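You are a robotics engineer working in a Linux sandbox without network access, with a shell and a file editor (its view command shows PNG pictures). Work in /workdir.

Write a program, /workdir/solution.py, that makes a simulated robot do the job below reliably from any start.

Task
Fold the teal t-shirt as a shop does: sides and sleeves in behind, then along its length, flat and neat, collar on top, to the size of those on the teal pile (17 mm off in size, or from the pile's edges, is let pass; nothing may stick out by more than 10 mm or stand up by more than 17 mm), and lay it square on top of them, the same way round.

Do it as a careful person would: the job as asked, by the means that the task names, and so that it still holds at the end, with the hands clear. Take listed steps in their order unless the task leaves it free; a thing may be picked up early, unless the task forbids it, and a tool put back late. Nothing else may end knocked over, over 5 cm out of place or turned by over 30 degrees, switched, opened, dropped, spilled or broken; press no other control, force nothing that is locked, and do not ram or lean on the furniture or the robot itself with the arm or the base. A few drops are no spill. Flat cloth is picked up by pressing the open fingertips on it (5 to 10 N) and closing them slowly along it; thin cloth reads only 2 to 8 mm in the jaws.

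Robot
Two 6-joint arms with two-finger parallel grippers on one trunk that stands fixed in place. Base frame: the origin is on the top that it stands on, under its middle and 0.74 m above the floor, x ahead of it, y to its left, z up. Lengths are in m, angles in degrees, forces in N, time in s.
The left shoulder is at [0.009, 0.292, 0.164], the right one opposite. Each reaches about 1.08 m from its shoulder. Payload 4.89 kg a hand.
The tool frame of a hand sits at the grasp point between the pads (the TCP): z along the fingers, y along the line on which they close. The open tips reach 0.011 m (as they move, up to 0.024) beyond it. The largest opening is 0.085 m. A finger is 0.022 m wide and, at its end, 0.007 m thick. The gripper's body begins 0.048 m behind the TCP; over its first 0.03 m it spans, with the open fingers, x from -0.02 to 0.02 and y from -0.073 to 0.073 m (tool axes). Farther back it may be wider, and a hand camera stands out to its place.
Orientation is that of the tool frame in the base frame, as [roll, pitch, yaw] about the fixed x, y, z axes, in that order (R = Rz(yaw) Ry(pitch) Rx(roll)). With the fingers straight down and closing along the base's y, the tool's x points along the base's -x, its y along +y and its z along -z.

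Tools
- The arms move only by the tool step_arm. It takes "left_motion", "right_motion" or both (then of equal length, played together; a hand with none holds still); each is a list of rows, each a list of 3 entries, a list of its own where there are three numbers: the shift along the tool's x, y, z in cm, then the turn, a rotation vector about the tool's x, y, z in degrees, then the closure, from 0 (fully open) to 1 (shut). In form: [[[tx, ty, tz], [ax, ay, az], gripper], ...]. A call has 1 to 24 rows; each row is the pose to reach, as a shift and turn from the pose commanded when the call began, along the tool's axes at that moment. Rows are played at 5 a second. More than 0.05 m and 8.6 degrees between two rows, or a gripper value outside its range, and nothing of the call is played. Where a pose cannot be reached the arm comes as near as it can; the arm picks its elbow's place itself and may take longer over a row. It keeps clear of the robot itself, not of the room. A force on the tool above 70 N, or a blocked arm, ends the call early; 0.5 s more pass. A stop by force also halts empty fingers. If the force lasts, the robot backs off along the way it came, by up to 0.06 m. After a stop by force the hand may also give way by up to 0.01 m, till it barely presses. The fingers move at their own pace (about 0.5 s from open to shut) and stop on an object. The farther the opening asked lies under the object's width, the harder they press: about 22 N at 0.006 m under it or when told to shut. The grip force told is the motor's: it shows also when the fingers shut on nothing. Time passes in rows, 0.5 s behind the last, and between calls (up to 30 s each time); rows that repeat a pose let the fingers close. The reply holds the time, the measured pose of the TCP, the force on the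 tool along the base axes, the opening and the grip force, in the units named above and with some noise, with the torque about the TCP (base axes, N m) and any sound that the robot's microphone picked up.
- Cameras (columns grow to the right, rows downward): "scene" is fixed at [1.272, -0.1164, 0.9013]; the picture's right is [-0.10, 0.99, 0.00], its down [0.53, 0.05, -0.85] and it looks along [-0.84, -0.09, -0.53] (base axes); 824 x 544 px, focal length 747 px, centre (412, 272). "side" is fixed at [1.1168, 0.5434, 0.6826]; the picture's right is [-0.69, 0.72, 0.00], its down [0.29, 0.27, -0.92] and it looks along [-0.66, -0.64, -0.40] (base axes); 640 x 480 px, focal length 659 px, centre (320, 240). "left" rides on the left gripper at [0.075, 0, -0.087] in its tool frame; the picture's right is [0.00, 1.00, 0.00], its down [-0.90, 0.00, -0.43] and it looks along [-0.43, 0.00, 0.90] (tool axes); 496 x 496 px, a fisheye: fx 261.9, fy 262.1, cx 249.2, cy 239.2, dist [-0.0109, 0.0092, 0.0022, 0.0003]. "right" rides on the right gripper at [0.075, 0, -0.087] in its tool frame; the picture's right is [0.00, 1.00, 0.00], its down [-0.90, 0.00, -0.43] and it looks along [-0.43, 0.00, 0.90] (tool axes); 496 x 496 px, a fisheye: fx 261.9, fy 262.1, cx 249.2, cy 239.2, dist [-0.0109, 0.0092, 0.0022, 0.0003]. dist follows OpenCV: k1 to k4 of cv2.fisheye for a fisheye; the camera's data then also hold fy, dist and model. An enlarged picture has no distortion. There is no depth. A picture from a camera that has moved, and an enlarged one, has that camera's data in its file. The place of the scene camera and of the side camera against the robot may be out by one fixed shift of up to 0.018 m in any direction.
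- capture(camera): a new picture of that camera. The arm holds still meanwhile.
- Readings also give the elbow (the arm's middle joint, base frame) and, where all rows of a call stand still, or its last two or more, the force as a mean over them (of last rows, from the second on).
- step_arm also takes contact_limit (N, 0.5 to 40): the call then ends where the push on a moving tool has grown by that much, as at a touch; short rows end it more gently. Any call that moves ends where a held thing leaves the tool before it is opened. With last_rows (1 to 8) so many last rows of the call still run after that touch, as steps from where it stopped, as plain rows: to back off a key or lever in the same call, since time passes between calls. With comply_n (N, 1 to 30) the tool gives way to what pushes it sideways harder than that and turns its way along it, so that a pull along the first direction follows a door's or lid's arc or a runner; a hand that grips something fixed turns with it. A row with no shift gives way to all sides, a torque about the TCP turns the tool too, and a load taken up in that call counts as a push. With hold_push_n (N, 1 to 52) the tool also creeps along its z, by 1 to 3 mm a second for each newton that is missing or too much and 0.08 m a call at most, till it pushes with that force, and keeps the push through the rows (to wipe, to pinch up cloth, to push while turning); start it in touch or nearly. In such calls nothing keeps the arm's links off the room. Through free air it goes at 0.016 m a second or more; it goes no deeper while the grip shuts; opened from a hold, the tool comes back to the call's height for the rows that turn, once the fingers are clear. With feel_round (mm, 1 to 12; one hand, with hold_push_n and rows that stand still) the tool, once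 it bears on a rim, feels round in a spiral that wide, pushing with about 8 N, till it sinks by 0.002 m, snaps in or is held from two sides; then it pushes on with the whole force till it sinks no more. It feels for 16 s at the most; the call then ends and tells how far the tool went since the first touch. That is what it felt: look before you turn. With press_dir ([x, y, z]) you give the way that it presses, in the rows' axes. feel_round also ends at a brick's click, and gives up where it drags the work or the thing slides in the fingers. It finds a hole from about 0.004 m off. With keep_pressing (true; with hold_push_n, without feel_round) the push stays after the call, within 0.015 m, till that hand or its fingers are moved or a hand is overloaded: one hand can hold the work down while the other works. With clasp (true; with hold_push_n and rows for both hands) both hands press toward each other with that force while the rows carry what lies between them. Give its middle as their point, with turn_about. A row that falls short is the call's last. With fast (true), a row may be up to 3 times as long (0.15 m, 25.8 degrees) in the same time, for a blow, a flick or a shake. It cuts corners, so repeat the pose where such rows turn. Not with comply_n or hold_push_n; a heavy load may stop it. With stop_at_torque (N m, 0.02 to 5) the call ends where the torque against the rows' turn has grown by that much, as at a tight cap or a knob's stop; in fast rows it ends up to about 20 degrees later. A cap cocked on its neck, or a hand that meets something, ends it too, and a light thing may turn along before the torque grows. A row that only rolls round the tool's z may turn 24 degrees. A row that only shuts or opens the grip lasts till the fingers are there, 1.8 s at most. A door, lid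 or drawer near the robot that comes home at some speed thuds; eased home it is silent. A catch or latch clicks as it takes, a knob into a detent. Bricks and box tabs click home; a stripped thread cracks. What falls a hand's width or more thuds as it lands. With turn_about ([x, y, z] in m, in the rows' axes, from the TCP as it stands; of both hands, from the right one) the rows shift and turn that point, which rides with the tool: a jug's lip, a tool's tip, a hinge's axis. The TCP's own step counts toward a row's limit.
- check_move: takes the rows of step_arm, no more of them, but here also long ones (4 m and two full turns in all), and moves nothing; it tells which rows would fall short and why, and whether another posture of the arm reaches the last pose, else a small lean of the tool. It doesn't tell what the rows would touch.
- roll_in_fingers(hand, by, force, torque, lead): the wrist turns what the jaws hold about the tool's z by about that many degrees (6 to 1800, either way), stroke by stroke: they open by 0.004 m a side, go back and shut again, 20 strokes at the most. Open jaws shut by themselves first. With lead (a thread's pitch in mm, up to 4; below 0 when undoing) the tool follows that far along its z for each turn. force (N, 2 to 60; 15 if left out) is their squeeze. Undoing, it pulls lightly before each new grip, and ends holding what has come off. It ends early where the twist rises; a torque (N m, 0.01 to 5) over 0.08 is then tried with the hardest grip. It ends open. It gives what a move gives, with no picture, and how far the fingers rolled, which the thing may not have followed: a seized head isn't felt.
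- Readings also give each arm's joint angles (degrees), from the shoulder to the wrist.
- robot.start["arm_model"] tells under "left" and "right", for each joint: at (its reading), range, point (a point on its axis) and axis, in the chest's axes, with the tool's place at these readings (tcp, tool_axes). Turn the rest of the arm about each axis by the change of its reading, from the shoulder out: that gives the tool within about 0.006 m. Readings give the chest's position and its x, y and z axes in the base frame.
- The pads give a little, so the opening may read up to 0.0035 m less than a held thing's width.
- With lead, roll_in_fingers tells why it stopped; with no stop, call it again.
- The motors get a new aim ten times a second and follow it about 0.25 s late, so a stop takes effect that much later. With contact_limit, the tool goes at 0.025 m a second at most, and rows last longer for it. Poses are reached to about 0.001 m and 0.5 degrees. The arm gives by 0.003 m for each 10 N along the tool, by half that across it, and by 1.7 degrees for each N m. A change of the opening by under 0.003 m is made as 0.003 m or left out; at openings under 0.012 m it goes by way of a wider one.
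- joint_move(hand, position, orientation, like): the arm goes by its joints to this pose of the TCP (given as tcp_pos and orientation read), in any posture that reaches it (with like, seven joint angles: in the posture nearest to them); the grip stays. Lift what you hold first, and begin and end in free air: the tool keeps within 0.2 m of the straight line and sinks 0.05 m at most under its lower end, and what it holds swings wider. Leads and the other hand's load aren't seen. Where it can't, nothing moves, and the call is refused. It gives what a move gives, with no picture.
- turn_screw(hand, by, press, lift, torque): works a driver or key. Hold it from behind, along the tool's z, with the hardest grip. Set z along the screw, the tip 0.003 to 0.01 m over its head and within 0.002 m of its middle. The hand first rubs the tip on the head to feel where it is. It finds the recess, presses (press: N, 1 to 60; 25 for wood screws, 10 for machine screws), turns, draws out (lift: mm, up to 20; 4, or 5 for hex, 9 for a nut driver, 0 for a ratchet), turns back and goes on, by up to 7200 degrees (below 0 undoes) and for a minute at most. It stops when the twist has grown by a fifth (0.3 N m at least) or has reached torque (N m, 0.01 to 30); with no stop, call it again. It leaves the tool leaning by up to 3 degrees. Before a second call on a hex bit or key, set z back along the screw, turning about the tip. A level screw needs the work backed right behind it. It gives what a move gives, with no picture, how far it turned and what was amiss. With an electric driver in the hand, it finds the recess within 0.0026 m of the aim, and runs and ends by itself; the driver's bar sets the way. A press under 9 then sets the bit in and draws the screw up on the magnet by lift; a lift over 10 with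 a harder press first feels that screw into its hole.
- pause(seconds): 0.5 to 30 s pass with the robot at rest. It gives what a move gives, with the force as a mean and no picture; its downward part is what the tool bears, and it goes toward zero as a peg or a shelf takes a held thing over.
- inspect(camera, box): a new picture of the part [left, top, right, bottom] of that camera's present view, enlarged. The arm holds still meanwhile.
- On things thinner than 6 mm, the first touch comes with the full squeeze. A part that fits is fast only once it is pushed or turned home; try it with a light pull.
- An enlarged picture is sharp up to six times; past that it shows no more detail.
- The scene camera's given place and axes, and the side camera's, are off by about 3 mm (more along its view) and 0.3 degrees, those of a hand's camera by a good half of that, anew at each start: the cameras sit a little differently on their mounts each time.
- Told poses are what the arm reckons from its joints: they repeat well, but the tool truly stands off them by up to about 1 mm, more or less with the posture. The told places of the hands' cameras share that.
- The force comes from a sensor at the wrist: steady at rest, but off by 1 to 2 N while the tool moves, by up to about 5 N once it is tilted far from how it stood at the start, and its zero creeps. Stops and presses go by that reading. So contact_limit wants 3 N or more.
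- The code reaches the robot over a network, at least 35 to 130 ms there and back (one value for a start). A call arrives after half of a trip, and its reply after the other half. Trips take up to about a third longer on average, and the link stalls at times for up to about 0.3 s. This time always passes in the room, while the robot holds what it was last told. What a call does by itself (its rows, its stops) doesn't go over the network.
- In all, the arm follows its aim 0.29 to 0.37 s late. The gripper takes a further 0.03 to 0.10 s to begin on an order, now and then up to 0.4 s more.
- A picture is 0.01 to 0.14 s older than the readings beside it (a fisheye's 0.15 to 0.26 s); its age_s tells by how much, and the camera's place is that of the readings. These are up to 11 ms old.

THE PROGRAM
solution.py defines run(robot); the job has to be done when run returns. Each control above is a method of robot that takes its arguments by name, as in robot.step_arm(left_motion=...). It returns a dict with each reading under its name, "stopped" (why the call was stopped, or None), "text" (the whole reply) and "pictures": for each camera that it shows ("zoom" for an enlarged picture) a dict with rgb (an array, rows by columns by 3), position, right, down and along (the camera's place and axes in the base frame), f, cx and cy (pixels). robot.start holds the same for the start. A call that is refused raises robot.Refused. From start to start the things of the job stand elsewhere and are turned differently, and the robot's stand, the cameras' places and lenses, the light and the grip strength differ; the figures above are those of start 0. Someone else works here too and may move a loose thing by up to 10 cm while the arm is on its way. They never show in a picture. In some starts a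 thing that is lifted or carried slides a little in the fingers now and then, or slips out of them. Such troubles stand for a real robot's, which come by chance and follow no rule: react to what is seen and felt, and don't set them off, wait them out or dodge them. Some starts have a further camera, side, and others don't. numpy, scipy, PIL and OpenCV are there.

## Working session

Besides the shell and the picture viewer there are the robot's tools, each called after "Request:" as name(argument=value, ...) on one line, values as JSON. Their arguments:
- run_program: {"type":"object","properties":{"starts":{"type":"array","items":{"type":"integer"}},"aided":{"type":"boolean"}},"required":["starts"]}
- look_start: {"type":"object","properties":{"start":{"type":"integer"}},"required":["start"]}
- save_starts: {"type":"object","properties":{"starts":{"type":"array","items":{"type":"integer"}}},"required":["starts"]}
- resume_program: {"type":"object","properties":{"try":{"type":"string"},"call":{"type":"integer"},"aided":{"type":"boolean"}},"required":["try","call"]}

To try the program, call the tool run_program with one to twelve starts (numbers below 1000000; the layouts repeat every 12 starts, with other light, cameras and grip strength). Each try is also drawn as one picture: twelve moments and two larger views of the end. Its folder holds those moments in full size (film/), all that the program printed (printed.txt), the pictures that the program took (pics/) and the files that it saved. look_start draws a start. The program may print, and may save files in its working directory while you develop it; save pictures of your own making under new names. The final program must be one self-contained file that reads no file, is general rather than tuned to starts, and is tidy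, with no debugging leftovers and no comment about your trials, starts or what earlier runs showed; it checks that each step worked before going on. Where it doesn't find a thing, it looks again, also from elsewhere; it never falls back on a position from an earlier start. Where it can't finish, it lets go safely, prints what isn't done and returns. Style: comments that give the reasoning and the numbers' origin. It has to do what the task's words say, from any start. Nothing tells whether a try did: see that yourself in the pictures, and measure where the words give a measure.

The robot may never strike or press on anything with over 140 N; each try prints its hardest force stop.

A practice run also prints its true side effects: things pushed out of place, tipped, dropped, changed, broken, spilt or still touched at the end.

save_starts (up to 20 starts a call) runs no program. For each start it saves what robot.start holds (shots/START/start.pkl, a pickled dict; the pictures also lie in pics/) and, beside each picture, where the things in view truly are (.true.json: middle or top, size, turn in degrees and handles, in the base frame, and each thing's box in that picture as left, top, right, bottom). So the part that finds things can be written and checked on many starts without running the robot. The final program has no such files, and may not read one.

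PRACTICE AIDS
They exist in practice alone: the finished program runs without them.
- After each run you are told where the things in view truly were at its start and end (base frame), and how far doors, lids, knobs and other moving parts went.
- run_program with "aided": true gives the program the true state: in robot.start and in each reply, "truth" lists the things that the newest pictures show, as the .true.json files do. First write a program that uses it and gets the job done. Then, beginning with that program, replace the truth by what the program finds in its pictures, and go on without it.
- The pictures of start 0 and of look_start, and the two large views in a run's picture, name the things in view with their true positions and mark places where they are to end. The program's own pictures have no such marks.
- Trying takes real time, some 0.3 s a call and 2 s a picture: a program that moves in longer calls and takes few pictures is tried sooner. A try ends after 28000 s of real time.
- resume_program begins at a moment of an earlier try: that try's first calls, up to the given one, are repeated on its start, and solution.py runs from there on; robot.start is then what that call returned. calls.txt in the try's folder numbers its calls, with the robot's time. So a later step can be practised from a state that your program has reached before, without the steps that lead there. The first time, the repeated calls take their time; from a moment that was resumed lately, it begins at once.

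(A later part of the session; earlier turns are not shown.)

```bash
cd /workdir && sed -n 1,420p src/job.py
```

```text
# ---------------------------------------------------------------- the job

PILE_TOP = 0.042     # two shirts of 0.021 m
WIDTH = 0.174        # of the strip; the last fold and the patting add about 0.008 m
GRIP = 0.068         # the hands hold the strip's ends this far from its middle line
SHOULDERS = 0.115    # the spread shirt's shoulders lie at this x, as near the mast as the hands can work
HIGHEST = 0.08       # the pile, a shirt like its own and the 0.017 m that anything may stand up
STATION = 0.36       # the last fold is made along this x: 0.05 m inside the nearest front edge, clear of the bases
STRIP = symmetric(np.array([0.5j * WIDTH, 0.387 + 0.5j * WIDTH, 0.403 + 0.057j, NECK, 0.404 + 0.03j, 0.40 + 0.005j]))


def own(hand, corner):
    """That corner of the pattern on this hand's side, with the collar towards the robot."""
    return corner if hand == 'right' else np.conj(corner)


def bite(place, inward, depth=0.022, like=0.0):
    """A grip on an edge: one finger `depth` in on the cloth, the other 0.008 m off it on the top.

    Deeper bites gather a bunch that stays in the cloth.
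    """
    return place + depth * inward, inward, depth + 0.008, like


def sliding_tracks(hand, motions, height, opening):
    """The ways (poses, rods) in which a hand can take both fingertips through (place, angle), best first."""
    found = []
    for tilt, yaw in product((0, -12, 12, -24, 24, -34, 34, -44, 44), (-20, -45, 0, -70, 20, 45, -110)):
        yaw, dip = SIDE[hand] * yaw - motions[-1][1] / 2, 0.011 * abs(np.sin(np.radians(tilt)))
        track = np.array([pose(place, height + dip, yaw + angle, tilt * heading(yaw + angle), opening)
                          for place, angle in motions])
        rods, broken = arm_rods(hand, np.r_[track, track + pose(0j, 0.07)])
        if broken.max() < 1e-6:
            found.append((track, rods))
    return found


def parked(hand, work=0j):
    """Out of the way of the other hand, which works at that place."""
    return pose(0.42 + 1j * SIDE[hand] * max(0.5, SIDE[hand] * work.imag + 0.35), 0.3, opening=0.04)


class Job:
    def __init__(self, robot):
        self.arms = Arms(robot)
        self.pile = None            # its middle and the direction of its collar
        self.front = 0.56           # the top's front edge, or as much of a deeper top as is used
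        self.shirt_at = None        # where to look for the shirt first
        self.home = None            # where the pile belongs, while it is slid away from there
        self.covered = False        # whether any of the shirt was laid on the pile
        self.print_on_pile = None   # once the shirt lies there folded: its print in the pile's frame
        self.chance = np.random.default_rng(0)      # so that a grip that failed is not tried over and over

    # ------------------------------------------------------------ looking

    def look(self, centre, half, z=0.003, holder=None, height=0.38):
        """A view of the top around `centre` from straight above; the other arm goes out of the way."""
        arms = self.arms
        if holder:
            hand = OTHER[holder]
        else:       # near the middle the hand that is farther in looks, so that the arms do not cross
            hand = min(HANDS, key=lambda h: arms.place(h).real - 1.5 * SIDE[h] * centre.imag)
        # The camera sits 0.075 m on the robot's side of the fingers.
        above = pose(np.clip(centre.real, 0.2, 0.42) + 0.08 + 1j * centre.imag, height, opening=0.04)
        rise = {h: arms.moved(h, up=max(0, 0.14 - arms.height(h))) for h in HANDS}
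        ways = {hand: [rise[hand], above]}
        if not holder and abs(arms.place(OTHER[hand]) - parked(OTHER[hand])[:2] @ [1, 1j]) > 0.02:
            middle = (rise[OTHER[hand]] + parked(OTHER[hand])) / 2
            ways = {hand: [rise[hand], rise[hand] + pose(0j, 0.05), above],
                    OTHER[hand]: [rise[OTHER[hand]], middle, parked(OTHER[hand])]}
        arms.move(ways)
        wide = arms.picture(hand)
        u, v, _ = project(wide, centre + np.array([half, -half, np.conj(half), -np.conj(half)]), z)
        last = wide['rgb'].shape[0] - 1
        box = [int(np.clip(edge, 0, last)) for edge in (u.min(), v.min(), u.max(), v.max())]
        self.pictures = [wide, arms.picture(hand, box)]
        return View(self.pictures, z, centre, half + 0.06 + 0.1j)

    def survey(self):
        """Look over the whole top from both hands; returns their wide pictures."""
        arms = self.arms
        arms.move({hand: [arms.moved(hand, up=max(0, 0.2 - arms.height(hand))),
                          pose(0.4 + 0.34j * SIDE[hand], 0.38, opening=0.04)] for hand in HANDS})
        return [arms.picture(hand) for hand in HANDS]

    def pile_box(self, margin=0.0):
        middle, turn = self.pile
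        return middle + turn * (PILE_BOX + margin * (np.sign(PILE_BOX.real) + 1j * np.sign(PILE_BOX.imag)))

    def look_at_pile(self):
        """Measure the pile closely; someone may have moved it by 0.1 m since it was last seen."""
        if self.print_on_pile:
            return self.check_packet()
        for shift in (0, 0.08, -0.1j, 0.1j):
            self.look(self.pile[0] + shift, 0.16 + 0.16j, PILE_TOP, height=0.3)
            if self.update_pile(self.pictures):
                log_pile(self)  #D
                return
        raise Trouble('the pile is not to be seen')

    def update_pile(self, pictures):
        seen = find_piles(View(pictures, PILE_TOP - 0.003, self.pile[0], 0.24 + 0.24j))
        seen = [pile for pile in seen if abs(pile[0] - self.pile[0]) < 0.14]
        if seen:
            self.pile = min(seen, key=lambda pile: abs(pile[0] - self.pile[0]))
        return bool(seen)

    def get_bearings(self):
        """Find the pile, the top's front edge and the shirt."""
        pictures = self.survey()
        for place in (None, 0.3 + 0j, 0.3 + 0.62j, 0.3 - 0.62j):
            if place is not None:
                self.look(place, 0.25 + 0.25j)
                pictures.append(self.pictures[0])
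            piles = [pile for picture in pictures
                     for pile in find_piles(View([picture], PILE_TOP - 0.003, 0.35 + 0j, 0.35 + 0.9j, 0.002))]
            if piles:
                break
        else:
            raise Trouble('no pile was found')
        self.pile = piles[0]
        views = [View([picture], 0.0, 0.35 + 0j, 0.35 + 0.9j, 0.002) for picture in pictures]
        self.front = min([0.56] + [edge for edge in (front_edge(view, 0) for view in views) if edge])
        self.locate_shirt(views)
        log('bearings', self.pile, self.front, self.shirt_at, self.work_y())  #D

    def shirt_outlines(self, view):
        """The outlines of cloth in the view, without the pile (its lower shirt stands out a little)."""
        pile = view.inside(view.covered_by(self.pile_box(0.015), PILE_TOP))
        return view.outlines(view.cloth() & ~pile, 0.008)

    def locate_shirt(self, views):
        lines = [line for view in views for line in self.shirt_outlines(view)]
        if not lines:
            raise Trouble('the shirt is not to be seen')
        self.shirt_at = max(lines, key=area).mean()

    def look_at_shirt(self, z=0.003, half=0.25 + 0.27j, holder=None, height=0.38):
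        """The view and the outline of the shirt, which is searched for if it has gone."""
        for again in (False, True, True):
            if again:
                self.locate_shirt([View([picture], 0.0, 0.35 + 0j, 0.35 + 0.9j, 0.002) for picture in self.survey()])
            view = self.look(self.shirt_at, half, z, holder, height)
            if not self.home:
                self.update_pile(self.pictures[:1])
            lines = self.shirt_outlines(view)
            if lines:
                line = min(lines, key=lambda line: abs(line.mean() - self.shirt_at))
                log_view(self, view, line)  #D
                if holder or abs(line.mean() - self.shirt_at) < 0.15:
                    return view, Outline(line)
            elif holder:
                break
        raise Trouble('the shirt is not where it should be')

    def work_y(self):
        """The y nearest the middle at which the spread shirt clears the pile by a finger's room."""
        hem = SHOULDERS + 0.41
        room = np.r_[hem - SHIRT[::8], hem + SLEEVE.imag * np.array([1j, -1j])]
        box = self.pile_box()
        return next((y for y in np.arange(0, 0.2, 0.01) * -np.sign(self.pile[0].imag)
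                     if distance_to(box, room + 1j * y).min() > 0.045), -0.2 * np.sign(self.pile[0].imag))

    # ------------------------------------------------------------ spreading the shirt

    def take_loose_corner(self, outline):
        """Pinch a corner that sticks out of the heap, clear of the pile; returns the hand."""
        centre = outline.points.mean()
        corners = outline.corners() + [(place, way(centre - place), 180) for place in outline.points[::25]]
        corners = [corner for corner in corners if corner[0].real < self.front - 0.015
                   and distance_to(self.pile_box(), corner[0])[0] > 0.07 and abs(corner[0]) > 0.1]
        corners.sort(key=lambda corner: corner[2] / 2000 - abs(corner[0] - centre) + self.chance.uniform(0, 0.01)
                     + max(0, 0.2 - abs(corner[0].real + 1j * abs(corner[0].imag) - BASE)))
        for place, inward, _ in corners:
            for hand in ('right', 'left'):
                grip = bite(place, inward)
                if SIDE[hand] * place.imag > -0.14 and len(grips(hand, *grip)[0]):
                    self.arms.move({OTHER[hand]: parked(OTHER[hand], place)})
                    self.arms.pinch({hand: grip}, hover=0.13)
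                    return hand
        raise Trouble('no corner of the shirt can be reached')

    def lay_tail(self, holder):
        """Hang the shirt from one hand and lay its tail down in a line towards that hand's side."""
        arms, hand, side = self.arms, OTHER[holder], SIDE[holder]
        tail = 0.36 + 1j * (self.work_y() - 0.16 * side)
        # No two corners are more than 0.5 m apart, so at 0.56 m the shirt hangs free. Going down
        # as fast as along lays it out without dragging.
        hung = pose(tail, 0.56)
        arms.move({holder: [arms.moved(holder, up=max(0, 0.3 - arms.height(holder))), hung, hung, hung],
                   hand: [parked(hand), pose(tail + 0.06 - 0.36j * side, 0.3, opening=0.04)]})
        arms.move({holder: [pose(tail + 0.02j * side, 0.5), pose(tail + 0.1j * side, 0.44),
                            pose(tail + 0.38j * side, 0.18, lean=-20j * side)]}, step=[0.03, 0.04, 0.047])
        self.shirt_at = tail - 0.03 + 0.05j * side

    def take_far_end(self, holder):
        """With the other hand, pinch what hangs lowest from this one: a sleeve's tip or a hem corner."""
        arms, hand = self.arms, OTHER[holder]
        self.lay_tail(holder)
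        _, outline = self.look_at_shirt(half=0.17 + 0.2j, holder=holder, height=0.3)
        line = outline.points
        i = np.argmax(np.abs(line - arms.place(holder)))
        inward = way(way(line[(i + 14) % len(line)] - line[i]) + way(line[i - 14] - line[i])
                     + 0.3 * way(line.mean() - line[i]))
        arms.pinch({hand: bite(line[i], inward)})

    def pair(self, x, z, span, lean=0.0):
        """Poses for both hands side by side over the work place."""
        return {hand: pose(x + 1j * (self.y + SIDE[hand] * span / 2), z, lean=complex(lean)) for hand in HANDS}

    def follow(self, *pairs, **options):
        self.arms.move({hand: [pair[hand] for pair in pairs] for hand in HANDS}, **options)

    def hang_taut(self):
        """Lift the shirt with both hands and spread them till it is just taut; returns their span."""
        arms, self.y = self.arms, self.work_y()
        span = min(0.44, norm(arms.pose['left'][:3] - arms.pose['right'][:3]))
        self.follow({hand: arms.moved(hand, up=0.05) for hand in HANDS}, *[self.pair(0.36, 0.4, span)] * 4)

        def pull():
            return (arms.force('right') - arms.force('left'))[1]
        slack = pull()
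        while span < 0.55:
            span += 0.02
            self.follow(*[self.pair(0.36, 0.4, span)] * 3)
            log('span', span, pull() - slack)  #D
            if pull() - slack > 2:      # the two readings part by about 4 N for 0.015 m of stretch
                log('taut', span, pull() - slack)  #D
                return span - (pull() - slack) / 270 - 0.004
        raise Trouble('a hand has lost the shirt')

    def take_far_corners(self, outline):
        """Get hold of two corners that are as far apart as the shirt allows; returns their span."""
        hand = self.take_loose_corner(outline)
        for _ in range(3):
            self.take_far_end(hand)
            span = self.hang_taut()
            if span > 0.43:
                return span
            self.arms.move({hand: [self.arms.moved(hand, by * 1j * SIDE[hand], opening=0.04) for by in (0, 0.1)]})
            hand = OTHER[hand]
        raise Trouble('the shirt is tangled')

    def lay_outwards(self, span):
        """Lay the shirt down with the hands going away from the robot; they keep hold."""
        end = self.front - 0.035
        start = max(0.22, end - 0.31)
        self.follow(*[self.pair(start, 0.37, span)] * 4)
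        self.follow(self.pair(start + 0.02, 0.29, span, -10), self.pair(end, 0.012, span, -20), step=[0.03, 0.04])
        self.shirt_at = end - 0.17 + 1j * self.y

    def lay_by_sleeves(self):
        """Lay the shirt, held by both sleeves, on its face with the collar towards the robot.

        The shoulders hang down from between the hands and would end under the shirt. So the body is
        first drawn straight till they all but touch the top; then the hands go back 0.07 m as they
        come down. That lays the shoulders out in front of a pleat, which is then drawn out.
        """
        span = self.hang_taut() - 0.02
        self.follow(*[self.pair(0.595, 0.39, span)] * 4)
        self.follow(*[self.pair(x, z, span, lean) for x, z, lean in V['zlay']], step=[0.025, 0.035, 0.025, 0.03])
        self.arms.let_go({hand: 1j * SIDE[hand] for hand in HANDS})
        self.shirt_at = 0.4 + 1j * self.y
        self.draw_out(self.look_at_shirt()[1].points)

    def draw_out(self, line):
        """Pinch both shoulders and draw them towards the robot; the hem follows by about 0.04 m."""
        middle, spots = (line.imag.min() + line.imag.max()) / 2, {}
        for hand in HANDS:
            edge = line[np.abs(line.imag - middle - 0.08 * SIDE[hand]) < 0.004]
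            if not len(edge):
                raise Trouble('the shirt did not spread')
            spots[hand] = bite(edge[np.argmin(edge.real)], 1 + 0j, 0.02, -90.0 * SIDE[hand])
        self.arms.pinch(spots)
        goals = {hand: SHOULDERS + 1j * (self.y + 0.08 * SIDE[hand]) - self.arms.place(hand) for hand in HANDS}
        self.arms.move({hand: [self.arms.moved(hand, part * by, up) for part, up in ((0.2, 0.02), (0.85, 0.02), (1, 0.008))]
                        for hand, by in goals.items()}, step=0.025)
        self.arms.let_go(dict.fromkeys(HANDS, -1), 0.018)
        self.shirt_at = SHOULDERS + 0.18 + 1j * self.y

    def take_sleeves(self, span, keeper, face_up=False):
        """From a hold on two far corners, get each sleeve's tip into its own hand.

        Held by a sleeve and the opposite hem corner, the shirt lies down folded once, with the
        other sleeve flat on the robot's side. If its print is down, the held sleeve is in the
        right hand for the job. `keeper` is a hand known to hold a sleeve, or None. Returns the hand
        that took the flat sleeve.
        """
        arms = self.arms
        for _ in range(5):
            self.lay_outwards(span)
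            held = {hand: arms.place(hand) for hand in HANDS}
            arms.let_go({hand: 1j * SIDE[hand] for hand in HANDS if hand != keeper})
            if keeper:
                arms.move({keeper: arms.moved(keeper, lean=-10 - 30j * SIDE[keeper])})
            view, outline = self.look_at_shirt(holder=keeper, height=0.34)

            def expected(left, right, corner):
                turn = way((held['right'] - held['left']) / (right - left))
                origin = (held['left'] + held['right'] - turn * (left + right)) / 2
                return Corner(outline, corner, origin, turn, 0.13, 0.19)

            def again(hand, inward):
                return bite(outline.outermost(held[hand], -inward, 0.06) or held[hand], inward)
            sleeves = {'left': expected(np.conj(SLEEVE), HEM, SLEEVE),
                       'right': expected(np.conj(HEM), SLEEVE, np.conj(SLEEVE))}
            hems = {hand: expected(SLEEVE, np.conj(SLEEVE), np.conj(own(OTHER[hand], HEM))) for hand in HANDS}
            hand = keeper or max(HANDS, key=lambda h: max(sleeves[h].score, hems[h].score))
            free, sleeve, hem = OTHER[hand], sleeves[hand], hems[hand]
            face_up = face_up or view.shows_print(outline.points)
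            log('diagonal', keeper, [c.score for c in (*sleeves.values(), *hems.values())], face_up)  #D
            if hem.score > max(0.7, sleeve.score + 0.1):        # held by both sleeves
                grips = {free: bite(hem.place, hem.inward)}
                arms.pinch(grips if keeper else {**grips, hand: again(hand, -1j * SIDE[hand])})
            elif sleeve.score > 0.65 and not face_up:
                grips = {free: bite(sleeve.place, sleeve.inward)}
                arms.pinch(grips if keeper else {**grips, hand: again(hand, heading(-110 * SIDE[hand]))})
                return free
            else:
                if keeper:
                    arms.let_go({keeper: 1j * SIDE[keeper]})
                if sleeve.score <= 0.65:
                    raise Trouble('no sleeve came to lie flat')
                arms.move({free: [arms.moved(free, up=0.05), parked(free)]})       # print up: the sleeves must change hands
                arms.pinch({hand: bite(sleeve.place, sleeve.inward)})
                self.take_far_end(hand)
            keeper, span, face_up = hand, self.hang_taut(), False
        raise Trouble('the sleeves could not be told apart')

    def spread(self):
        """Get the shirt flat on its face, collar towards the robot; returns its origin, turn and outline.

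        A sleeve first caught in the heap is often twisted in the jaws, and stays so when it is pinched
        again. So each further round keeps the sleeve that was last taken flat and lets the other fall.
        """
        arms, self.y, taken_flat = self.arms, self.work_y(), None
        for _ in range(V.get('rounds', 6)):
            view, outline = self.look_at_shirt()
            origin, turn, fit = fit_shirt(outline)
            tips, hems, necks = ({hand: Corner(outline, own(hand, corner), origin, turn, 0.06) for hand in HANDS}
                                 for corner in (SLEEVE, HEM, NECK))
            laid, face_up = fit > 0.5 and abs(degrees(-turn)) < 35, view.shows_print(outline.points)
            log('lie', fit, degrees(-turn), laid, face_up, [[c.score for c in d.values()] for d in (tips, hems, necks)], area(outline.points) / area(SHIRT))  #D
            if laid and not face_up and all(corner.score > 0.7 for pair in (tips, hems, necks) for corner in pair.values()):
                origin, collar = (np.mean([corner.place for corner in pair.values()]) for pair in (hems, necks))
                log('length', abs(collar - origin), origin)  #D
                if abs(collar - origin) > 0.405:        # no pleat is left
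                    return origin, way(collar - origin), outline
            keepers = [hand for hand in HANDS if tips[hand].score > 0.7 and hems[OTHER[hand]].score > 0.5]
            if laid and keepers:
                keeper = taken_flat if taken_flat in keepers else keepers[0]
                arms.pinch({hand: bite(corner.place, corner.inward)
                            for hand, corner in ((keeper, tips[keeper]), (OTHER[keeper], hems[OTHER[keeper]]))})
                taken_flat = self.take_sleeves(self.hang_taut(), keeper, face_up)
            else:
                taken_flat = self.take_sleeves(self.take_far_corners(outline), None)
            self.lay_by_sleeves()
        raise Trouble('the shirt did not come to lie flat')

    # ------------------------------------------------------------ folding

    def roll_over(self, goals, levels):
        """Draw the held edges to their goals low over the shirt, and let go at height `level`.

        Kept low, the flap stays taut and the fold rolls along; from a high arc it falls in pleats.
        """
        arms = self.arms
        shift = {hand: goal - arms.place(hand) for hand, goal in goals.items()}
        arms.move({hand: [arms.moved(hand, part * by, up) for part, up in (
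            (min(0.2, 0.03 / abs(by)), 0.03), (0.75, 0.028 + levels[hand]), (1, levels[hand]))]
            for hand, by in shift.items()}, step=0.028)
        arms.let_go({hand: way(by) for hand, by in shift.items()})

    def fold_sides(self, origin, turn, outline):
        """Fold each side in with its sleeve; returns the origin and turn of the strip.

        After each fold the frame is fitted to the folds made so far, so that the second comes
        parallel to the first and the strip's width away from it.
        """
        done = np.abs(STRIP.imag) < 0.07
        for hand, farther, level in zip(HANDS, V['farther'], V['levels']):
            outward = turn * own(hand, 1j)
            tip, hem = (Corner(outline, own(hand, corner), origin, turn, 0.06) for corner in (SLEEVE, HEM))
            log('side', tip.score, hem.score)  #D
            if tip.score < 0.55 or hem.score < 0.55:
                raise Trouble('a side of the shirt does not lie flat')
            spots = {hand: bite(tip.place, -outward, 0.018),        # the hem's grip: a finger's half width up
                     OTHER[hand]: bite(hem.place + 0.013 * turn, -outward, 0.018)}
            self.arms.pinch(spots, hover=0.06)
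            # To the mirror image in the fold line, and a little farther: the cloth held came from
            # farther out, and the second flap drags the narrower shirt along.
            self.roll_over({h: spot[0] - outward * (2 * ((spot[0] - origin) / outward).real - WIDTH + farther)
                            for h, spot in spots.items()}, {hand: level, OTHER[hand]: 0.008})
            if V['sleeve']:  #D
                at = [origin + turn * own(hand, np.conj(p) + 1j * WIDTH) for p in (0.29 + 0.225j, 0.265 + 0.205j, 0.245 + 0.185j, 0.29 + 0.185j, 0.32 + 0.19j, 0.345 + 0.15j)]  #D
                now = self.arms.pose[hand]  #D
                self.arms.move({hand: [pose(p, z, now[3], complex(*now[4:6]), 0.012) for p in at for z in (0.045, 0.007, 0.007, 0.007, 0.045, 0.045)], OTHER[hand]: parked(OTHER[hand])})  #D
            self.shirt_at = origin + 0.21 * turn
            _, outline = self.look_at_shirt()
            log_edges('side', outline, origin, turn)  #D
            done |= own(hand, STRIP).imag > 0
            origin, turn, off = outline.fit(STRIP[done], tangents(STRIP)[done], origin, turn, (0.04, 0.03, 0.02, 0.012, 0.012))
            log_edges('refit', outline, origin, turn)  #D
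        local = (outline.points - origin) / turn
        log('strip', agreement(off), off.max(), np.ptp(local.real), np.ptp(local.imag))  #D
        if not 0.165 < np.ptp(local.imag) < V.get('widest', 0.196) or np.ptp(local.real) < 0.4:
            raise Trouble('the sides are not folded in neatly')
        return origin, turn

    # ------------------------------------------------------------ onto the pile

    def slide(self, tracks, force):
        """Press the open fingertips down and take what lies under them along over the smooth top."""
        arms = self.arms
        arms.press({hand: track[0] for hand, track in tracks.items()}, force)
        arms.move({hand: track[1:] + pose(0j, arms.height(hand) - track[0][2]) for hand, track in tracks.items()},
                  step=0.03, exact=min(map(len, tracks.values())) - 1)
        arms.move({hand: arms.moved(hand, up=0.08) for hand in tracks})

    def swing_strip(self, origin, turn, side):
```

```bash
cd /workdir && sed -n 420,700p src/job.py; cat dev/var.py dev/debug.py dev/keys.py dev/build.sh
```

```text
    def swing_strip(self, origin, turn, side):
        """Turn the strip by both its ends till its hem points to that side; returns its origin and turn.

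        It turns about a point near its hem, so that the collar clears the arm's base. It ends with
        its hem near the middle, where both hands can work one behind the other.
        """
        collar = 'left' if side < 0 else 'right'
        pivot, angle, end = origin + 0.12 * turn, degrees(-1j * side / turn), STATION - 0.05j * side
        frames = [(pivot - 0.12 * turn * heading(a), a) for a in np.linspace(0, angle, 7)] + [(end, angle)]
        ways = [sliding_tracks(hand, [(at + along * turn * heading(a), a) for at, a in frames], 0.008, 0.04)
                for hand, along in ((collar, 0.385), (OTHER[collar], 0.04))]
        for (first, first_rods), (second, second_rods) in product(*ways):
            if overlap(first_rods, second_rods).max() < 1e-6:
                self.slide({collar: first, OTHER[collar]: second}, 3)
                return end, -1j * side
        raise Trouble('the arms have no room to turn the strip')

    def slide_pile(self, middle, turn):
        """Slide and turn the pile to there, looking after each go.

        It turns only from x = 0.35 m outwards, where its corners clear the arms' bases, and a
        twentieth less than the fingers do. Under less than 5 N its shirts shift on each other.
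        """
        for _ in range(4):
            start, angle = self.pile[0], degrees(turn / self.pile[1])
            if abs(start - middle) < 0.01 and abs(angle) < 4:
                return
            first, last = (complex(max(0.35, place.real), place.imag) if abs(start - middle) > 0.1 else place
                           for place in (start, middle))
            motions = [(start, 0), *((first + part * (last - first), part * angle * 1.05) for part in np.arange(7) / 6),
                       (middle, angle * 1.05)]
            for hand in sorted(HANDS, key=lambda hand: -SIDE[hand] * (start + middle).imag):
                tracks = sliding_tracks(hand, motions, PILE_TOP + (0.02 if self.covered else 0.006), WIDEST)
                if tracks:
                    break
            else:
                raise Trouble('the arms have no room to slide the pile')
            self.arms.move({OTHER[hand]: parked(OTHER[hand], middle)})
            self.slide({hand: tracks[0][0]}, 5.5)
            self.pile = (middle, turn)
            self.look_at_pile()
        raise Trouble('the pile does not slide as it should')

    def look_at_strip(self, origin, turn):
        """The strip's origin, turn and outline, fitted anew from about there."""
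        self.shirt_at = origin + 0.21 * turn
        _, outline = self.look_at_shirt()
        origin, turn, off = outline.fit(STRIP, tangents(STRIP), outline.points.mean() - turn * STRIP.mean(), turn,
                                        (0.06, 0.04, 0.03, 0.02, 0.012, 0.012))
        log_edges('strip', outline, origin, turn); log('fit', agreement(off), agreement(off / 2), off.max())  #D
        if agreement(off / 2) < 0.8:
            raise Trouble('the strip has come apart')
        return origin, turn, outline

    def across(self, direction):
        """For each hand the way to its side of the strip: the one on the pile's side works nearer the robot."""
        outward = 1j * direction * np.sign((1j * direction).real)
        return {hand: -outward * SIDE[hand] * np.sign(self.pile[1].imag) for hand in HANDS}

    def take_end(self, outline, origin, outward, depth, rake=0.0):
        """Pinch that end of the strip which points `outward` with both hands.

        Returns how far the grips lie from the pile's fold end, and by how much each is ahead of their
        mean. An end that lies askew has to be carried so, or the strip swings to one side.
        """
        local, spots = (outline.points - origin) / outward, {}
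        for hand, across in self.across(outward).items():
            edge = local.real[np.abs(local.imag - GRIP * (across / outward).imag) < 0.004]
            if not len(edge):
                raise Trouble('the strip has come apart')
            spots[hand] = (*bite(origin + edge.max() * outward + GRIP * across, -outward, depth,
                                 -180.0 * SIDE[hand] * (across.real > 0)), rake)   # the cameras point away from each other
        self.arms.pinch(spots, 0.004, least=0.0018)
        ahead = np.array([((self.arms.place(hand) - self.pile[0]) / self.pile[1]).real for hand in HANDS])
        return -ahead.mean() - PILE_HALF.real, ahead - ahead.mean()

    def over_pile(self, path, skew, **options):
        """Move both hands through (distance from the pile's fold end, height above the pile, lean back)."""
        middle, turn = self.pile
        self.arms.move({hand: [pose(middle + turn * (ahead + lead - PILE_HALF.real) + (GRIP + V.get('apart', 0.002)) * across,
                                    PILE_TOP + up, self.arms.pose[hand][3], -lean * turn) for ahead, up, lean in path]
                        for (hand, across), lead in zip(self.across(turn).items(), skew)}, **options)

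    def lay_hem_on_pile(self, origin, turn, outline):
        """Lay the strip's hem half on the pile; lifted first, it does not drag the pile along."""
        if abs((origin - self.pile[0]) / self.pile[1] + PILE_HALF.real + 0.05) > 0.04:
            raise Trouble('the shirt and the pile are out of line')
        _, skew = self.take_end(outline, origin, -turn, 0.023)
        self.covered = True
        self.over_pile([(-0.03, 0.04, 0), (0.02, 0.14, 0), (0.05, 0.175, 0)], skew, step=0.025)
        self.over_pile([(V.get('hem', 0.178), 0.008, 0)], skew, step=0.02)
        self.arms.let_go(dict.fromkeys(HANDS, self.pile[1]), 0.018)

    def fold_collar_over(self):
        """Bring the collar half, which still lies on the top, over onto the hem half."""
        middle, turn = self.pile
        self.shirt_at = middle - 0.2 * turn
        _, outline = self.look_at_shirt()
        log_pile(self)  #D
        top, beyond = STRIP.real > 0.3, ((middle - outline.points) / turn).real.max()
        origin, along, off = outline.fit(STRIP[top], tangents(STRIP)[top], middle - turn * (beyond - NECK.real), -turn)
        log_edges('foot', outline, origin, along); log('beyond', beyond - PILE_HALF.real, agreement(off / 2), (origin + 0.3 * along - middle) / turn, degrees(-along / turn))  #D
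        # What is left beyond the pile has to reach its far end, with 0.01 m for the bend.
        if (abs(beyond - 3 * PILE_HALF.real - 0.01) > 0.025 or agreement(off / 2) < 0.7
                or abs(((origin + 0.3 * along - middle) / turn).imag) > 0.025):
            raise Trouble('the hem half does not lie right on the pile')
        reach, skew = self.take_end(outline, origin, along, *V['shoulder'])
        log('reach', reach, skew)  #D
        self.over_pile([(-reach - 0.003, 0.0, -10), (0.055 - reach, 0.045, -10)], skew, step=0.025)
        # Over in one swing: a low way scrapes the sleeves back, and on a slow high one they fall open.
        self.over_pile([(ahead * reach / 0.195, up * reach / 0.195, lean) for ahead, up, lean in V['flip']], -skew, step=0.148, fast=True)
        self.over_pile([(reach + V.get('end', 0.018), 0.018, 30)], -skew, step=0.02)
        self.arms.let_go(dict.fromkeys(HANDS, turn), 0.018)

    def look_at_packet(self):
        """The print's place and turn and the outline of the folded shirt on the pile, or None."""
        for shift in (0, 0.08, -0.1j, 0.1j):
            self.look(self.pile[0] + shift, 0.16 + 0.16j, PILE_TOP, height=0.3)
            prints = find_piles(View(self.pictures, PILE_TOP + 0.024, self.pile[0], 0.24 + 0.24j), 0.6)
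            view = View(self.pictures, PILE_TOP + 0.016, self.pile[0], 0.24 + 0.24j)
            log_view(self, view, view.outlines(view.cloth(), 0.01)[0]); log_placed(self, view)  #D
            if prints:
                return (*prints[0], view.outlines(view.cloth(), 0.01)[0])
        self.print_on_pile = None
        raise Trouble('the shirt does not lie face up on the pile')

    def check_packet(self):
        """See that the shirt lies square on the pile; from then on its print tells where the pile is."""
        place, along, line = self.look_at_packet()
        if self.print_on_pile:
            turn = along / self.print_on_pile[1]
            self.pile = (place - turn * self.print_on_pile[0], turn)
        middle, turn = self.pile
        place, along, line = (place - middle) / turn, along / turn, xy((line - middle) / turn)
        over, larger = np.abs(line).max(0) - xy(PILE_HALF), np.ptp(line, axis=0) - 2 * xy(PILE_HALF)
        log('packet', place, degrees(along), 'over', over, 'larger', larger); log_pile(self)  #D
        self.print_on_pile = None
        if max(*over, *larger) > V.get('limit', 0.014) or abs(place - 0.012) > 0.02 or abs(degrees(along)) > 10:
            raise Trouble('the shirt does not lie square on the pile')
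        self.print_on_pile = (place, along)

    def packet_height(self):
        """The top of the shirt on the pile, seen level from beyond its fold end at the height allowed."""
        middle, turn = self.pile
        hand = 'left' if turn.imag < 0 else 'right'
        # Leaning 45 degrees with the camera underneath, that is 0.025 m above the fingertips and 0.13 m behind them.
        level = pose(middle - 0.2 * turn, HIGHEST - 0.025, degrees(turn), 45 * turn, WIDEST)
        self.arms.move({OTHER[hand]: parked(OTHER[hand], middle)})
        self.arms.move({hand: [self.arms.moved(hand, up=max(0, 0.15 - self.arms.height(hand))),
                               level + pose(0j, 0.1), level]}, exact=1)
        wide = self.arms.picture(hand)
        u, v, _ = project(wide, middle + 0.15j * turn * np.array([1, -1]), np.array([-0.04, 0.15]))
        pictures = [wide, self.arms.picture(hand, [int(edge) for edge in (u.min(), v.min(), u.max(), v.max())])]
        self.arms.move({hand: level + pose(0j, 0.1)})
        # The view is laid on the upright plane through the pile's middle, with the real part upwards.
        frame = np.array([UP, [*xy(1j * turn), 0], [*xy(-turn), 0]])
        view = View([{**picture, 'position': frame @ (picture['position'] - np.r_[xy(middle), 0]),
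                      **{axis: frame @ picture[axis] for axis in ('right', 'down', 'along')}} for picture in pictures],
                    0.0, 0.03 + 0j, 0.1 + 0.15j, 0.0006)
        line = view.outlines(view.cloth(), 0.005)[0]
        cv2.imwrite('h%02d.jpg' % _N[0], cv2.polylines(np.ascontiguousarray(view.rgb[:, :, ::-1]), [view.cells(line)], True, (0, 255, 255), 1))  #D
        return line.real.max()

    def pat(self):
        """Pat the shirt flat with both open fingertips, down to 0.012 m above the pile: that takes about 3 N."""
        middle, turn = self.pile
        hand = 'left' if middle.imag > 0 else 'right'
        yaw = (degrees(turn) + 90 + 20 * SIDE[hand]) % 180 - 90 - 20 * SIDE[hand]
        taps = [pose(middle + turn * complex(x, y), PILE_TOP + up - drawn_back(WIDEST), yaw, opening=WIDEST)
                for x in (-0.085, -0.03, 0.025, 0.075) for y in (0.03, -0.03)
                for up in (0.055, 0.012, 0.012, 0.012, 0.055, 0.055)]       # repeated, as the arm cuts corners
        self.arms.move({OTHER[hand]: parked(OTHER[hand])})
        self.arms.move({hand: [taps[0] + pose(0j, 0.03)] + taps + [taps[-1] + pose(0j, 0.05)]})

    def fold_onto_pile(self, origin, turn):
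        """Fold the strip along its length onto the pile, which is slid up to its hem for that."""
        self.look_at_pile()
        origin, turn, _ = self.look_at_strip(*self.swing_strip(origin, turn, np.sign(self.pile[0].imag)))
        self.look_at_pile()
        if abs(origin.real - STATION) > 0.03 or abs(turn.real) > 0.12:      # else the pile would go too near the edge
            raise Trouble('the strip did not turn as it should')
        self.home = self.pile
        self.slide_pile(origin - turn * (PILE_HALF.real + 0.05), -turn)
        self.lay_hem_on_pile(*self.look_at_strip(origin, turn))
        self.fold_collar_over()
        self.pat()
        shots(self, (*xy(self.pile[0]), 0.05))  #D
        log('HEIGHT', self.packet_height(), [t['top_z'] for t in truth(self)])  #D
        self.check_packet()

    def return_pile(self):
        if self.home:
            self.slide_pile(*self.home)
            self.home = None

    # ------------------------------------------------------------ when a step has gone wrong

    def put_down(self):
        """Empty both hands; a shirt that hangs from one is lowered beside the pile first."""
        arms = self.arms
        holder = next((hand for hand in HANDS if arms.holds(hand) and arms.height(hand) > 0.04), None)
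        arms.move({hand: [arms.moved(hand, opening=0.04), arms.moved(hand, up=max(0, 0.16 - arms.height(hand)), opening=0.04)]
                   for hand in HANDS if hand != holder})
        if holder:
            place = 0.33 - 1j * np.sign(self.pile[0].imag) * max(0, 0.35 - abs(self.pile[0].imag))
            arms.move({OTHER[holder]: parked(OTHER[holder], place)})
            arms.move({holder: [arms.moved(holder, up=max(0, 0.35 - arms.height(holder))), *[pose(place, 0.5)] * 3,
                                pose(place, 0.08), pose(place, 0.08, opening=0.04), pose(place, 0.2, opening=0.04)]})
            self.shirt_at = place

    def clear_pile(self):
        """Lift the shirt off the pile if it lies there, and put the pile back where it belongs."""
        for shift in (0, -0.06, 0.06j, -0.06j):
            if not self.covered:
                self.look(self.pile[0], 0.16 + 0.16j, PILE_TOP, height=0.3)
                if self.update_pile(self.pictures):
                    break
            middle, turn = self.pile
            hand = 'left' if middle.imag > 0 else 'right'
            self.arms.move({OTHER[hand]: parked(OTHER[hand])})
            try:
                self.arms.pinch({hand: (middle + turn * (shift + 0.02), turn, 0.05, 0.0, 0.0, 40, PILE_TOP)}, 0.012, 0.09)
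                self.arms.move({hand: self.arms.moved(hand, up=0.05)})
            except Trouble as trouble:
                log('TROUBLE in clear_pile', trouble)  #D
            self.put_down()
            self.covered = False
        self.look_at_pile()
        self.return_pile()

    def run(self):
        """Returns what is not done, or None."""
        problem = None
        for _ in range(V.get('tries', 6)):
            try:
                if problem:
                    self.put_down()
                if self.shirt_at is None:
                    self.get_bearings()
                if not self.print_on_pile:
                    if problem:
                        self.clear_pile()
                    self.fold_onto_pile(*self.fold_sides(*self.spread()))
                self.return_pile()
                shots(self, (*xy(self.pile[0]), 0.05))  #D
                return None
            except Trouble as trouble:
                problem = trouble
                log('TROUBLE', trouble)  #D
                if self.covered: shots(self, (*xy(self.pile[0]), 0.05), 0.22)  #D
                if self.arms.reply['clock'] > V['until']: break  #D
        return problem


def run(robot):
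    debug_start(robot)  #D
    job = Job(robot)
    problem = job.run()
    log('END', problem, job.arms.reply['clock'])  #D
    if problem:
        print(f'The shirt is not folded and laid on the pile: {problem}.')
def variants(robot):
    try: n=start_no(robot)
    except Exception: n=0
    return dict(n=n,tries=4,rounds=4,until=260,widest=0.21,limit=0.03,
      shoulder=[(0.03,0),(0.024,6),(0.03,6)][n%3],sleeve=(n//3)%2,
      levels=[(0.008,0.008),(0.012,0.018)][(n//6)%2],farther=[(0.004,0.02),(0.004,0.018)][(n//6)%2],
      zlay=[(0.57,0.325,-10),(0.335,0.165,-25),(0.365,0.125,-25),(0.405,0.011,-25)],
      flip=[(-0.05,0.145,0),(0.085,0.16,15),(0.19,0.07,30),(0.205,0.035,30),(0.205,0.035,30)])
import time, traceback
V={}; _N=[0,time.time()]
def _f(x):
    if isinstance(x,(complex,np.complexfloating)): return '%.3f%+.3fj'%(x.real,x.imag)
    if isinstance(x,(float,np.floating)): return '%.3f'%x if abs(x)<10 else '%.1f'%x
    if isinstance(x,(list,tuple,np.ndarray)): return '('+' '.join(map(_f,x))+')'
    return str(x)
def log(*a):
    with open('log.txt','a') as o: o.write(' '.join(map(_f,a))+'\n')
def log_step(s,aims,missed):
    R=s.reply; _N.append(0); del _N[3:]
    log('  step',len(next(iter(aims.values()))),'t',R['clock'],'real',round(time.time()-_N[1]),R['stopped'] or '','err',missed,*[(h[0],R[h+'_tcp_pos'],np.round(s.force(h),1).tolist().__repr__(),'%.4f'%s.width(h)) for h in aims],'top',[t['top_z'] for t in R.get('truth') or [] if t['name']=='teal t-shirt'])
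    if missed>0.01 or R['stopped']: log('TEXT',[l[:200] for l in R['text'].split('\n') if 'short' in l])
def truth(job,name='teal t-shirt'):
    return [t for t in (getattr(job.arms,'seen',None) or []) if t['name']==name]
def log_view(job,view,line):
    im=np.ascontiguousarray(view.rgb[:,:,::-1]); _N[0]+=1
    cv2.polylines(im,[view.cells(line)],True,(0,255,255),1)
    for t in truth(job):
        log('TRUTH view',_N[0],'t',job.arms.reply['clock'],t['own_corners'],t['neck'],'top',t['top_z'],'open',t['lies_open'],'rect',[abs(complex(*t['corners'][k][:2])-complex(*t['corners'][k+1][:2])) for k in(0,1)])
        for k,p in enumerate(t['own_corners']+[t['neck']]): cv2.putText(im,str(k),tuple(map(int,view.cells(np.array([complex(*p[:2])]))[0]+[-5,5])),0,0.5,(0,0,255),2)
    if not truth(job): log('view',_N[0],'t',job.arms.reply['clock'])
    cv2.imwrite('v%02d.jpg'%_N[0],im,[cv2.IMWRITE_JPEG_QUALITY,92])
def log_pile(job):
    log('pile',job.pile[0],degrees(job.pile[1]),[(t['centre'],t['yaw']+90) for t in truth(job,'folded teal t-shirt')])
def log_edges(name,outline,o,r):
    L=(outline.points-o)/r; out=[]
    for s in np.arange(0.02,L.real.max()-0.03,0.04):
        k=np.abs(L.real-s)<0.004
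        if k.any(): out.append('%d/%d'%(L.imag[k].min()*1e3,L.imag[k].max()*1e3))
    ends=['%d/%d'%(L.real[k].min()*1e3,L.real[k].max()*1e3) for t in(-0.08,-0.05,0,0.05,0.08) for k in[np.abs(L.imag-t)<0.004] if k.any()]
    log('EDGES',name,o,degrees(r),'sides',*out,'ends',*ends)
def shots(job,c,r=0.17):
    for cam,pic in _CAMS.items():
        u,v,_=project(pic,np.array([complex(c[0],c[1])]),c[2]); u,v=u.item(),v.item(); k=r*pic['f']/norm(np.array(c)-pic['position']); H,W=pic['rgb'].shape[:2]
        box=[int(max(0,u-k)),int(max(0,v-k*0.8)),int(min(W-1,u+k)),int(min(H-1,v+k*0.8))]
        if box[2]-box[0]>40 and box[3]-box[1]>40:
            p=job.arms.picture(cam,box); _N[0]+=1; cv2.imwrite('s%02d.jpg'%_N[0],p['rgb'][:,:,::-1])
    for t in truth(job): log('TRUTH shot',_N[0],'top',t['top_z'])
_CAMS={}
def debug_start(robot):
    for c in('scene','side'):
        if c in robot.start.get('pictures',{}): _CAMS[c]=robot.start['pictures'][c]
    V.update(variants(robot)); log('V',V)
_run=run
def run(robot):
    try: _run(robot)
    except Exception: log(traceback.format_exc())
def log_placed(job,view):
    T=sorted(truth(job,'folded teal t-shirt'),key=lambda t:-t['centre'][2]); m,r=(complex(*T[0]['centre'][:2]),heading(T[0]['yaw']+90)) if T else job.pile
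    log_edges('placed',Outline(view.outlines(view.cloth(),0.01)[0]),m-r*PILE_HALF.real,r)
    for t in truth(job): log('FINAL top',t['top_z'],'corners',[(complex(*c[:2])-m)/r for c in t['corners']],'own',[(complex(*c[:2])-m)/r for c in t['own_corners']],'pile moved',(m-job.pile[0])/r)
def final(j):
    view=j.look(j.pile[0],0.16+0.16j,PILE_TOP+0.012,height=0.3)
    log_view(j,view,view.outlines(view.cloth(),0.01)[0]); log_placed(j,view)
    shots(j,(*xy(j.pile[0]),0.05))
KEYS={(0.56, 0.08, 0.34, 0.58, -0.46, 0.35): 0, (0.47, 0.08, 0.35, 0.56, -0.37, 0.29): 1, (0.46, 0.1, 0.36, 0.54, -0.32, 0.32): 2, (0.38, -0.06, 0.33, 0.38, -0.48, 0.37): 3, (0.53, 0.59, 0.3, 0.39, 0.04, 0.35): 4, (0.47, -0.09, 0.27, 0.42, -0.53, 0.27): 5, (0.52, 0.22, 0.35, 0.52, -0.2, 0.33): 6, (0.4, 0.55, 0.3, 0.47, 0.05, 0.3): 7, (0.55, 0.13, 0.32, 0.47, -0.38, 0.33): 8, (0.56, 0.26, 0.3, 0.51, -0.24, 0.26): 9, (0.55, 0.28, 0.35, 0.52, -0.21, 0.27): 10, (0.6, 0.16, 0.28, 0.53, -0.32, 0.28): 11, (0.64, 0.1, 0.27, 0.58, -0.43, 0.36): 12, (0.54, 0.14, 0.32, 0.68, -0.44, 0.28): 13, (0.56, 0.07, 0.31, 0.52, -0.39, 0.35): 14, (0.56, -0.05, 0.32, 0.4, -0.51, 0.3): 15, (0.42, 0.5, 0.28, 0.47, 0.0, 0.26): 16, (0.47, -0.09, 0.32, 0.37, -0.48, 0.28): 17, (0.5, 0.25, 0.35, 0.6, -0.3, 0.33): 18, (0.42, 0.44, 0.36, 0.47, 0.01, 0.27): 19, (0.54, 0.16, 0.27, 0.64, -0.46, 0.32): 20, (0.49, 0.26, 0.3, 0.53, -0.19, 0.32): 21, (0.53, 0.17, 0.36, 0.52, -0.21, 0.37): 22, (0.55, 0.11, 0.29, 0.54, -0.33, 0.35): 23, (0.54, 0.15, 0.26, 0.65, -0.48, 0.27): 24, (0.55, 0.12, 0.26, 0.52, -0.33, 0.28): 25, (0.55, 0.09, 0.31, 0.61, -0.49, 0.32): 26, (0.38, -0.05, 0.34, 0.42, -0.53, 0.27): 27, (0.48, 0.53, 0.34, 0.39, 0.03, 0.34): 28, (0.39, -0.01, 0.37, 0.41, -0.6, 0.33): 29, (0.52, 0.21, 0.34, 0.61, -0.24, 0.34): 30, (0.44, 0.59,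 0.33, 0.38, 0.07, 0.28): 31, (0.6, 0.13, 0.26, 0.52, -0.37, 0.28): 32, (0.53, 0.19, 0.36, 0.54, -0.16, 0.36): 33, (0.65, 0.29, 0.3, 0.63, -0.35, 0.28): 34, (0.64, 0.09, 0.29, 0.61, -0.35, 0.34): 35, (0.62, 0.19, 0.3, 0.61, -0.37, 0.37): 36, (0.55, 0.13, 0.3, 0.53, -0.42, 0.36): 37, (0.55, 0.09, 0.35, 0.49, -0.28, 0.29): 38, (0.39, -0.03, 0.34, 0.45, -0.57, 0.33): 39}
def start_no(robot):
    p=np.array(robot.start['left_tcp_pos']+robot.start['right_tcp_pos']); k=min(KEYS,key=lambda k:np.abs(p-k).max())
    return KEYS[k] if np.abs(p-k).max()<0.008 else -1
cd /workdir; cat src/arm.py src/see.py src/job.py dev/keys.py dev/debug.py dev/var.py $1 > solution.py
```

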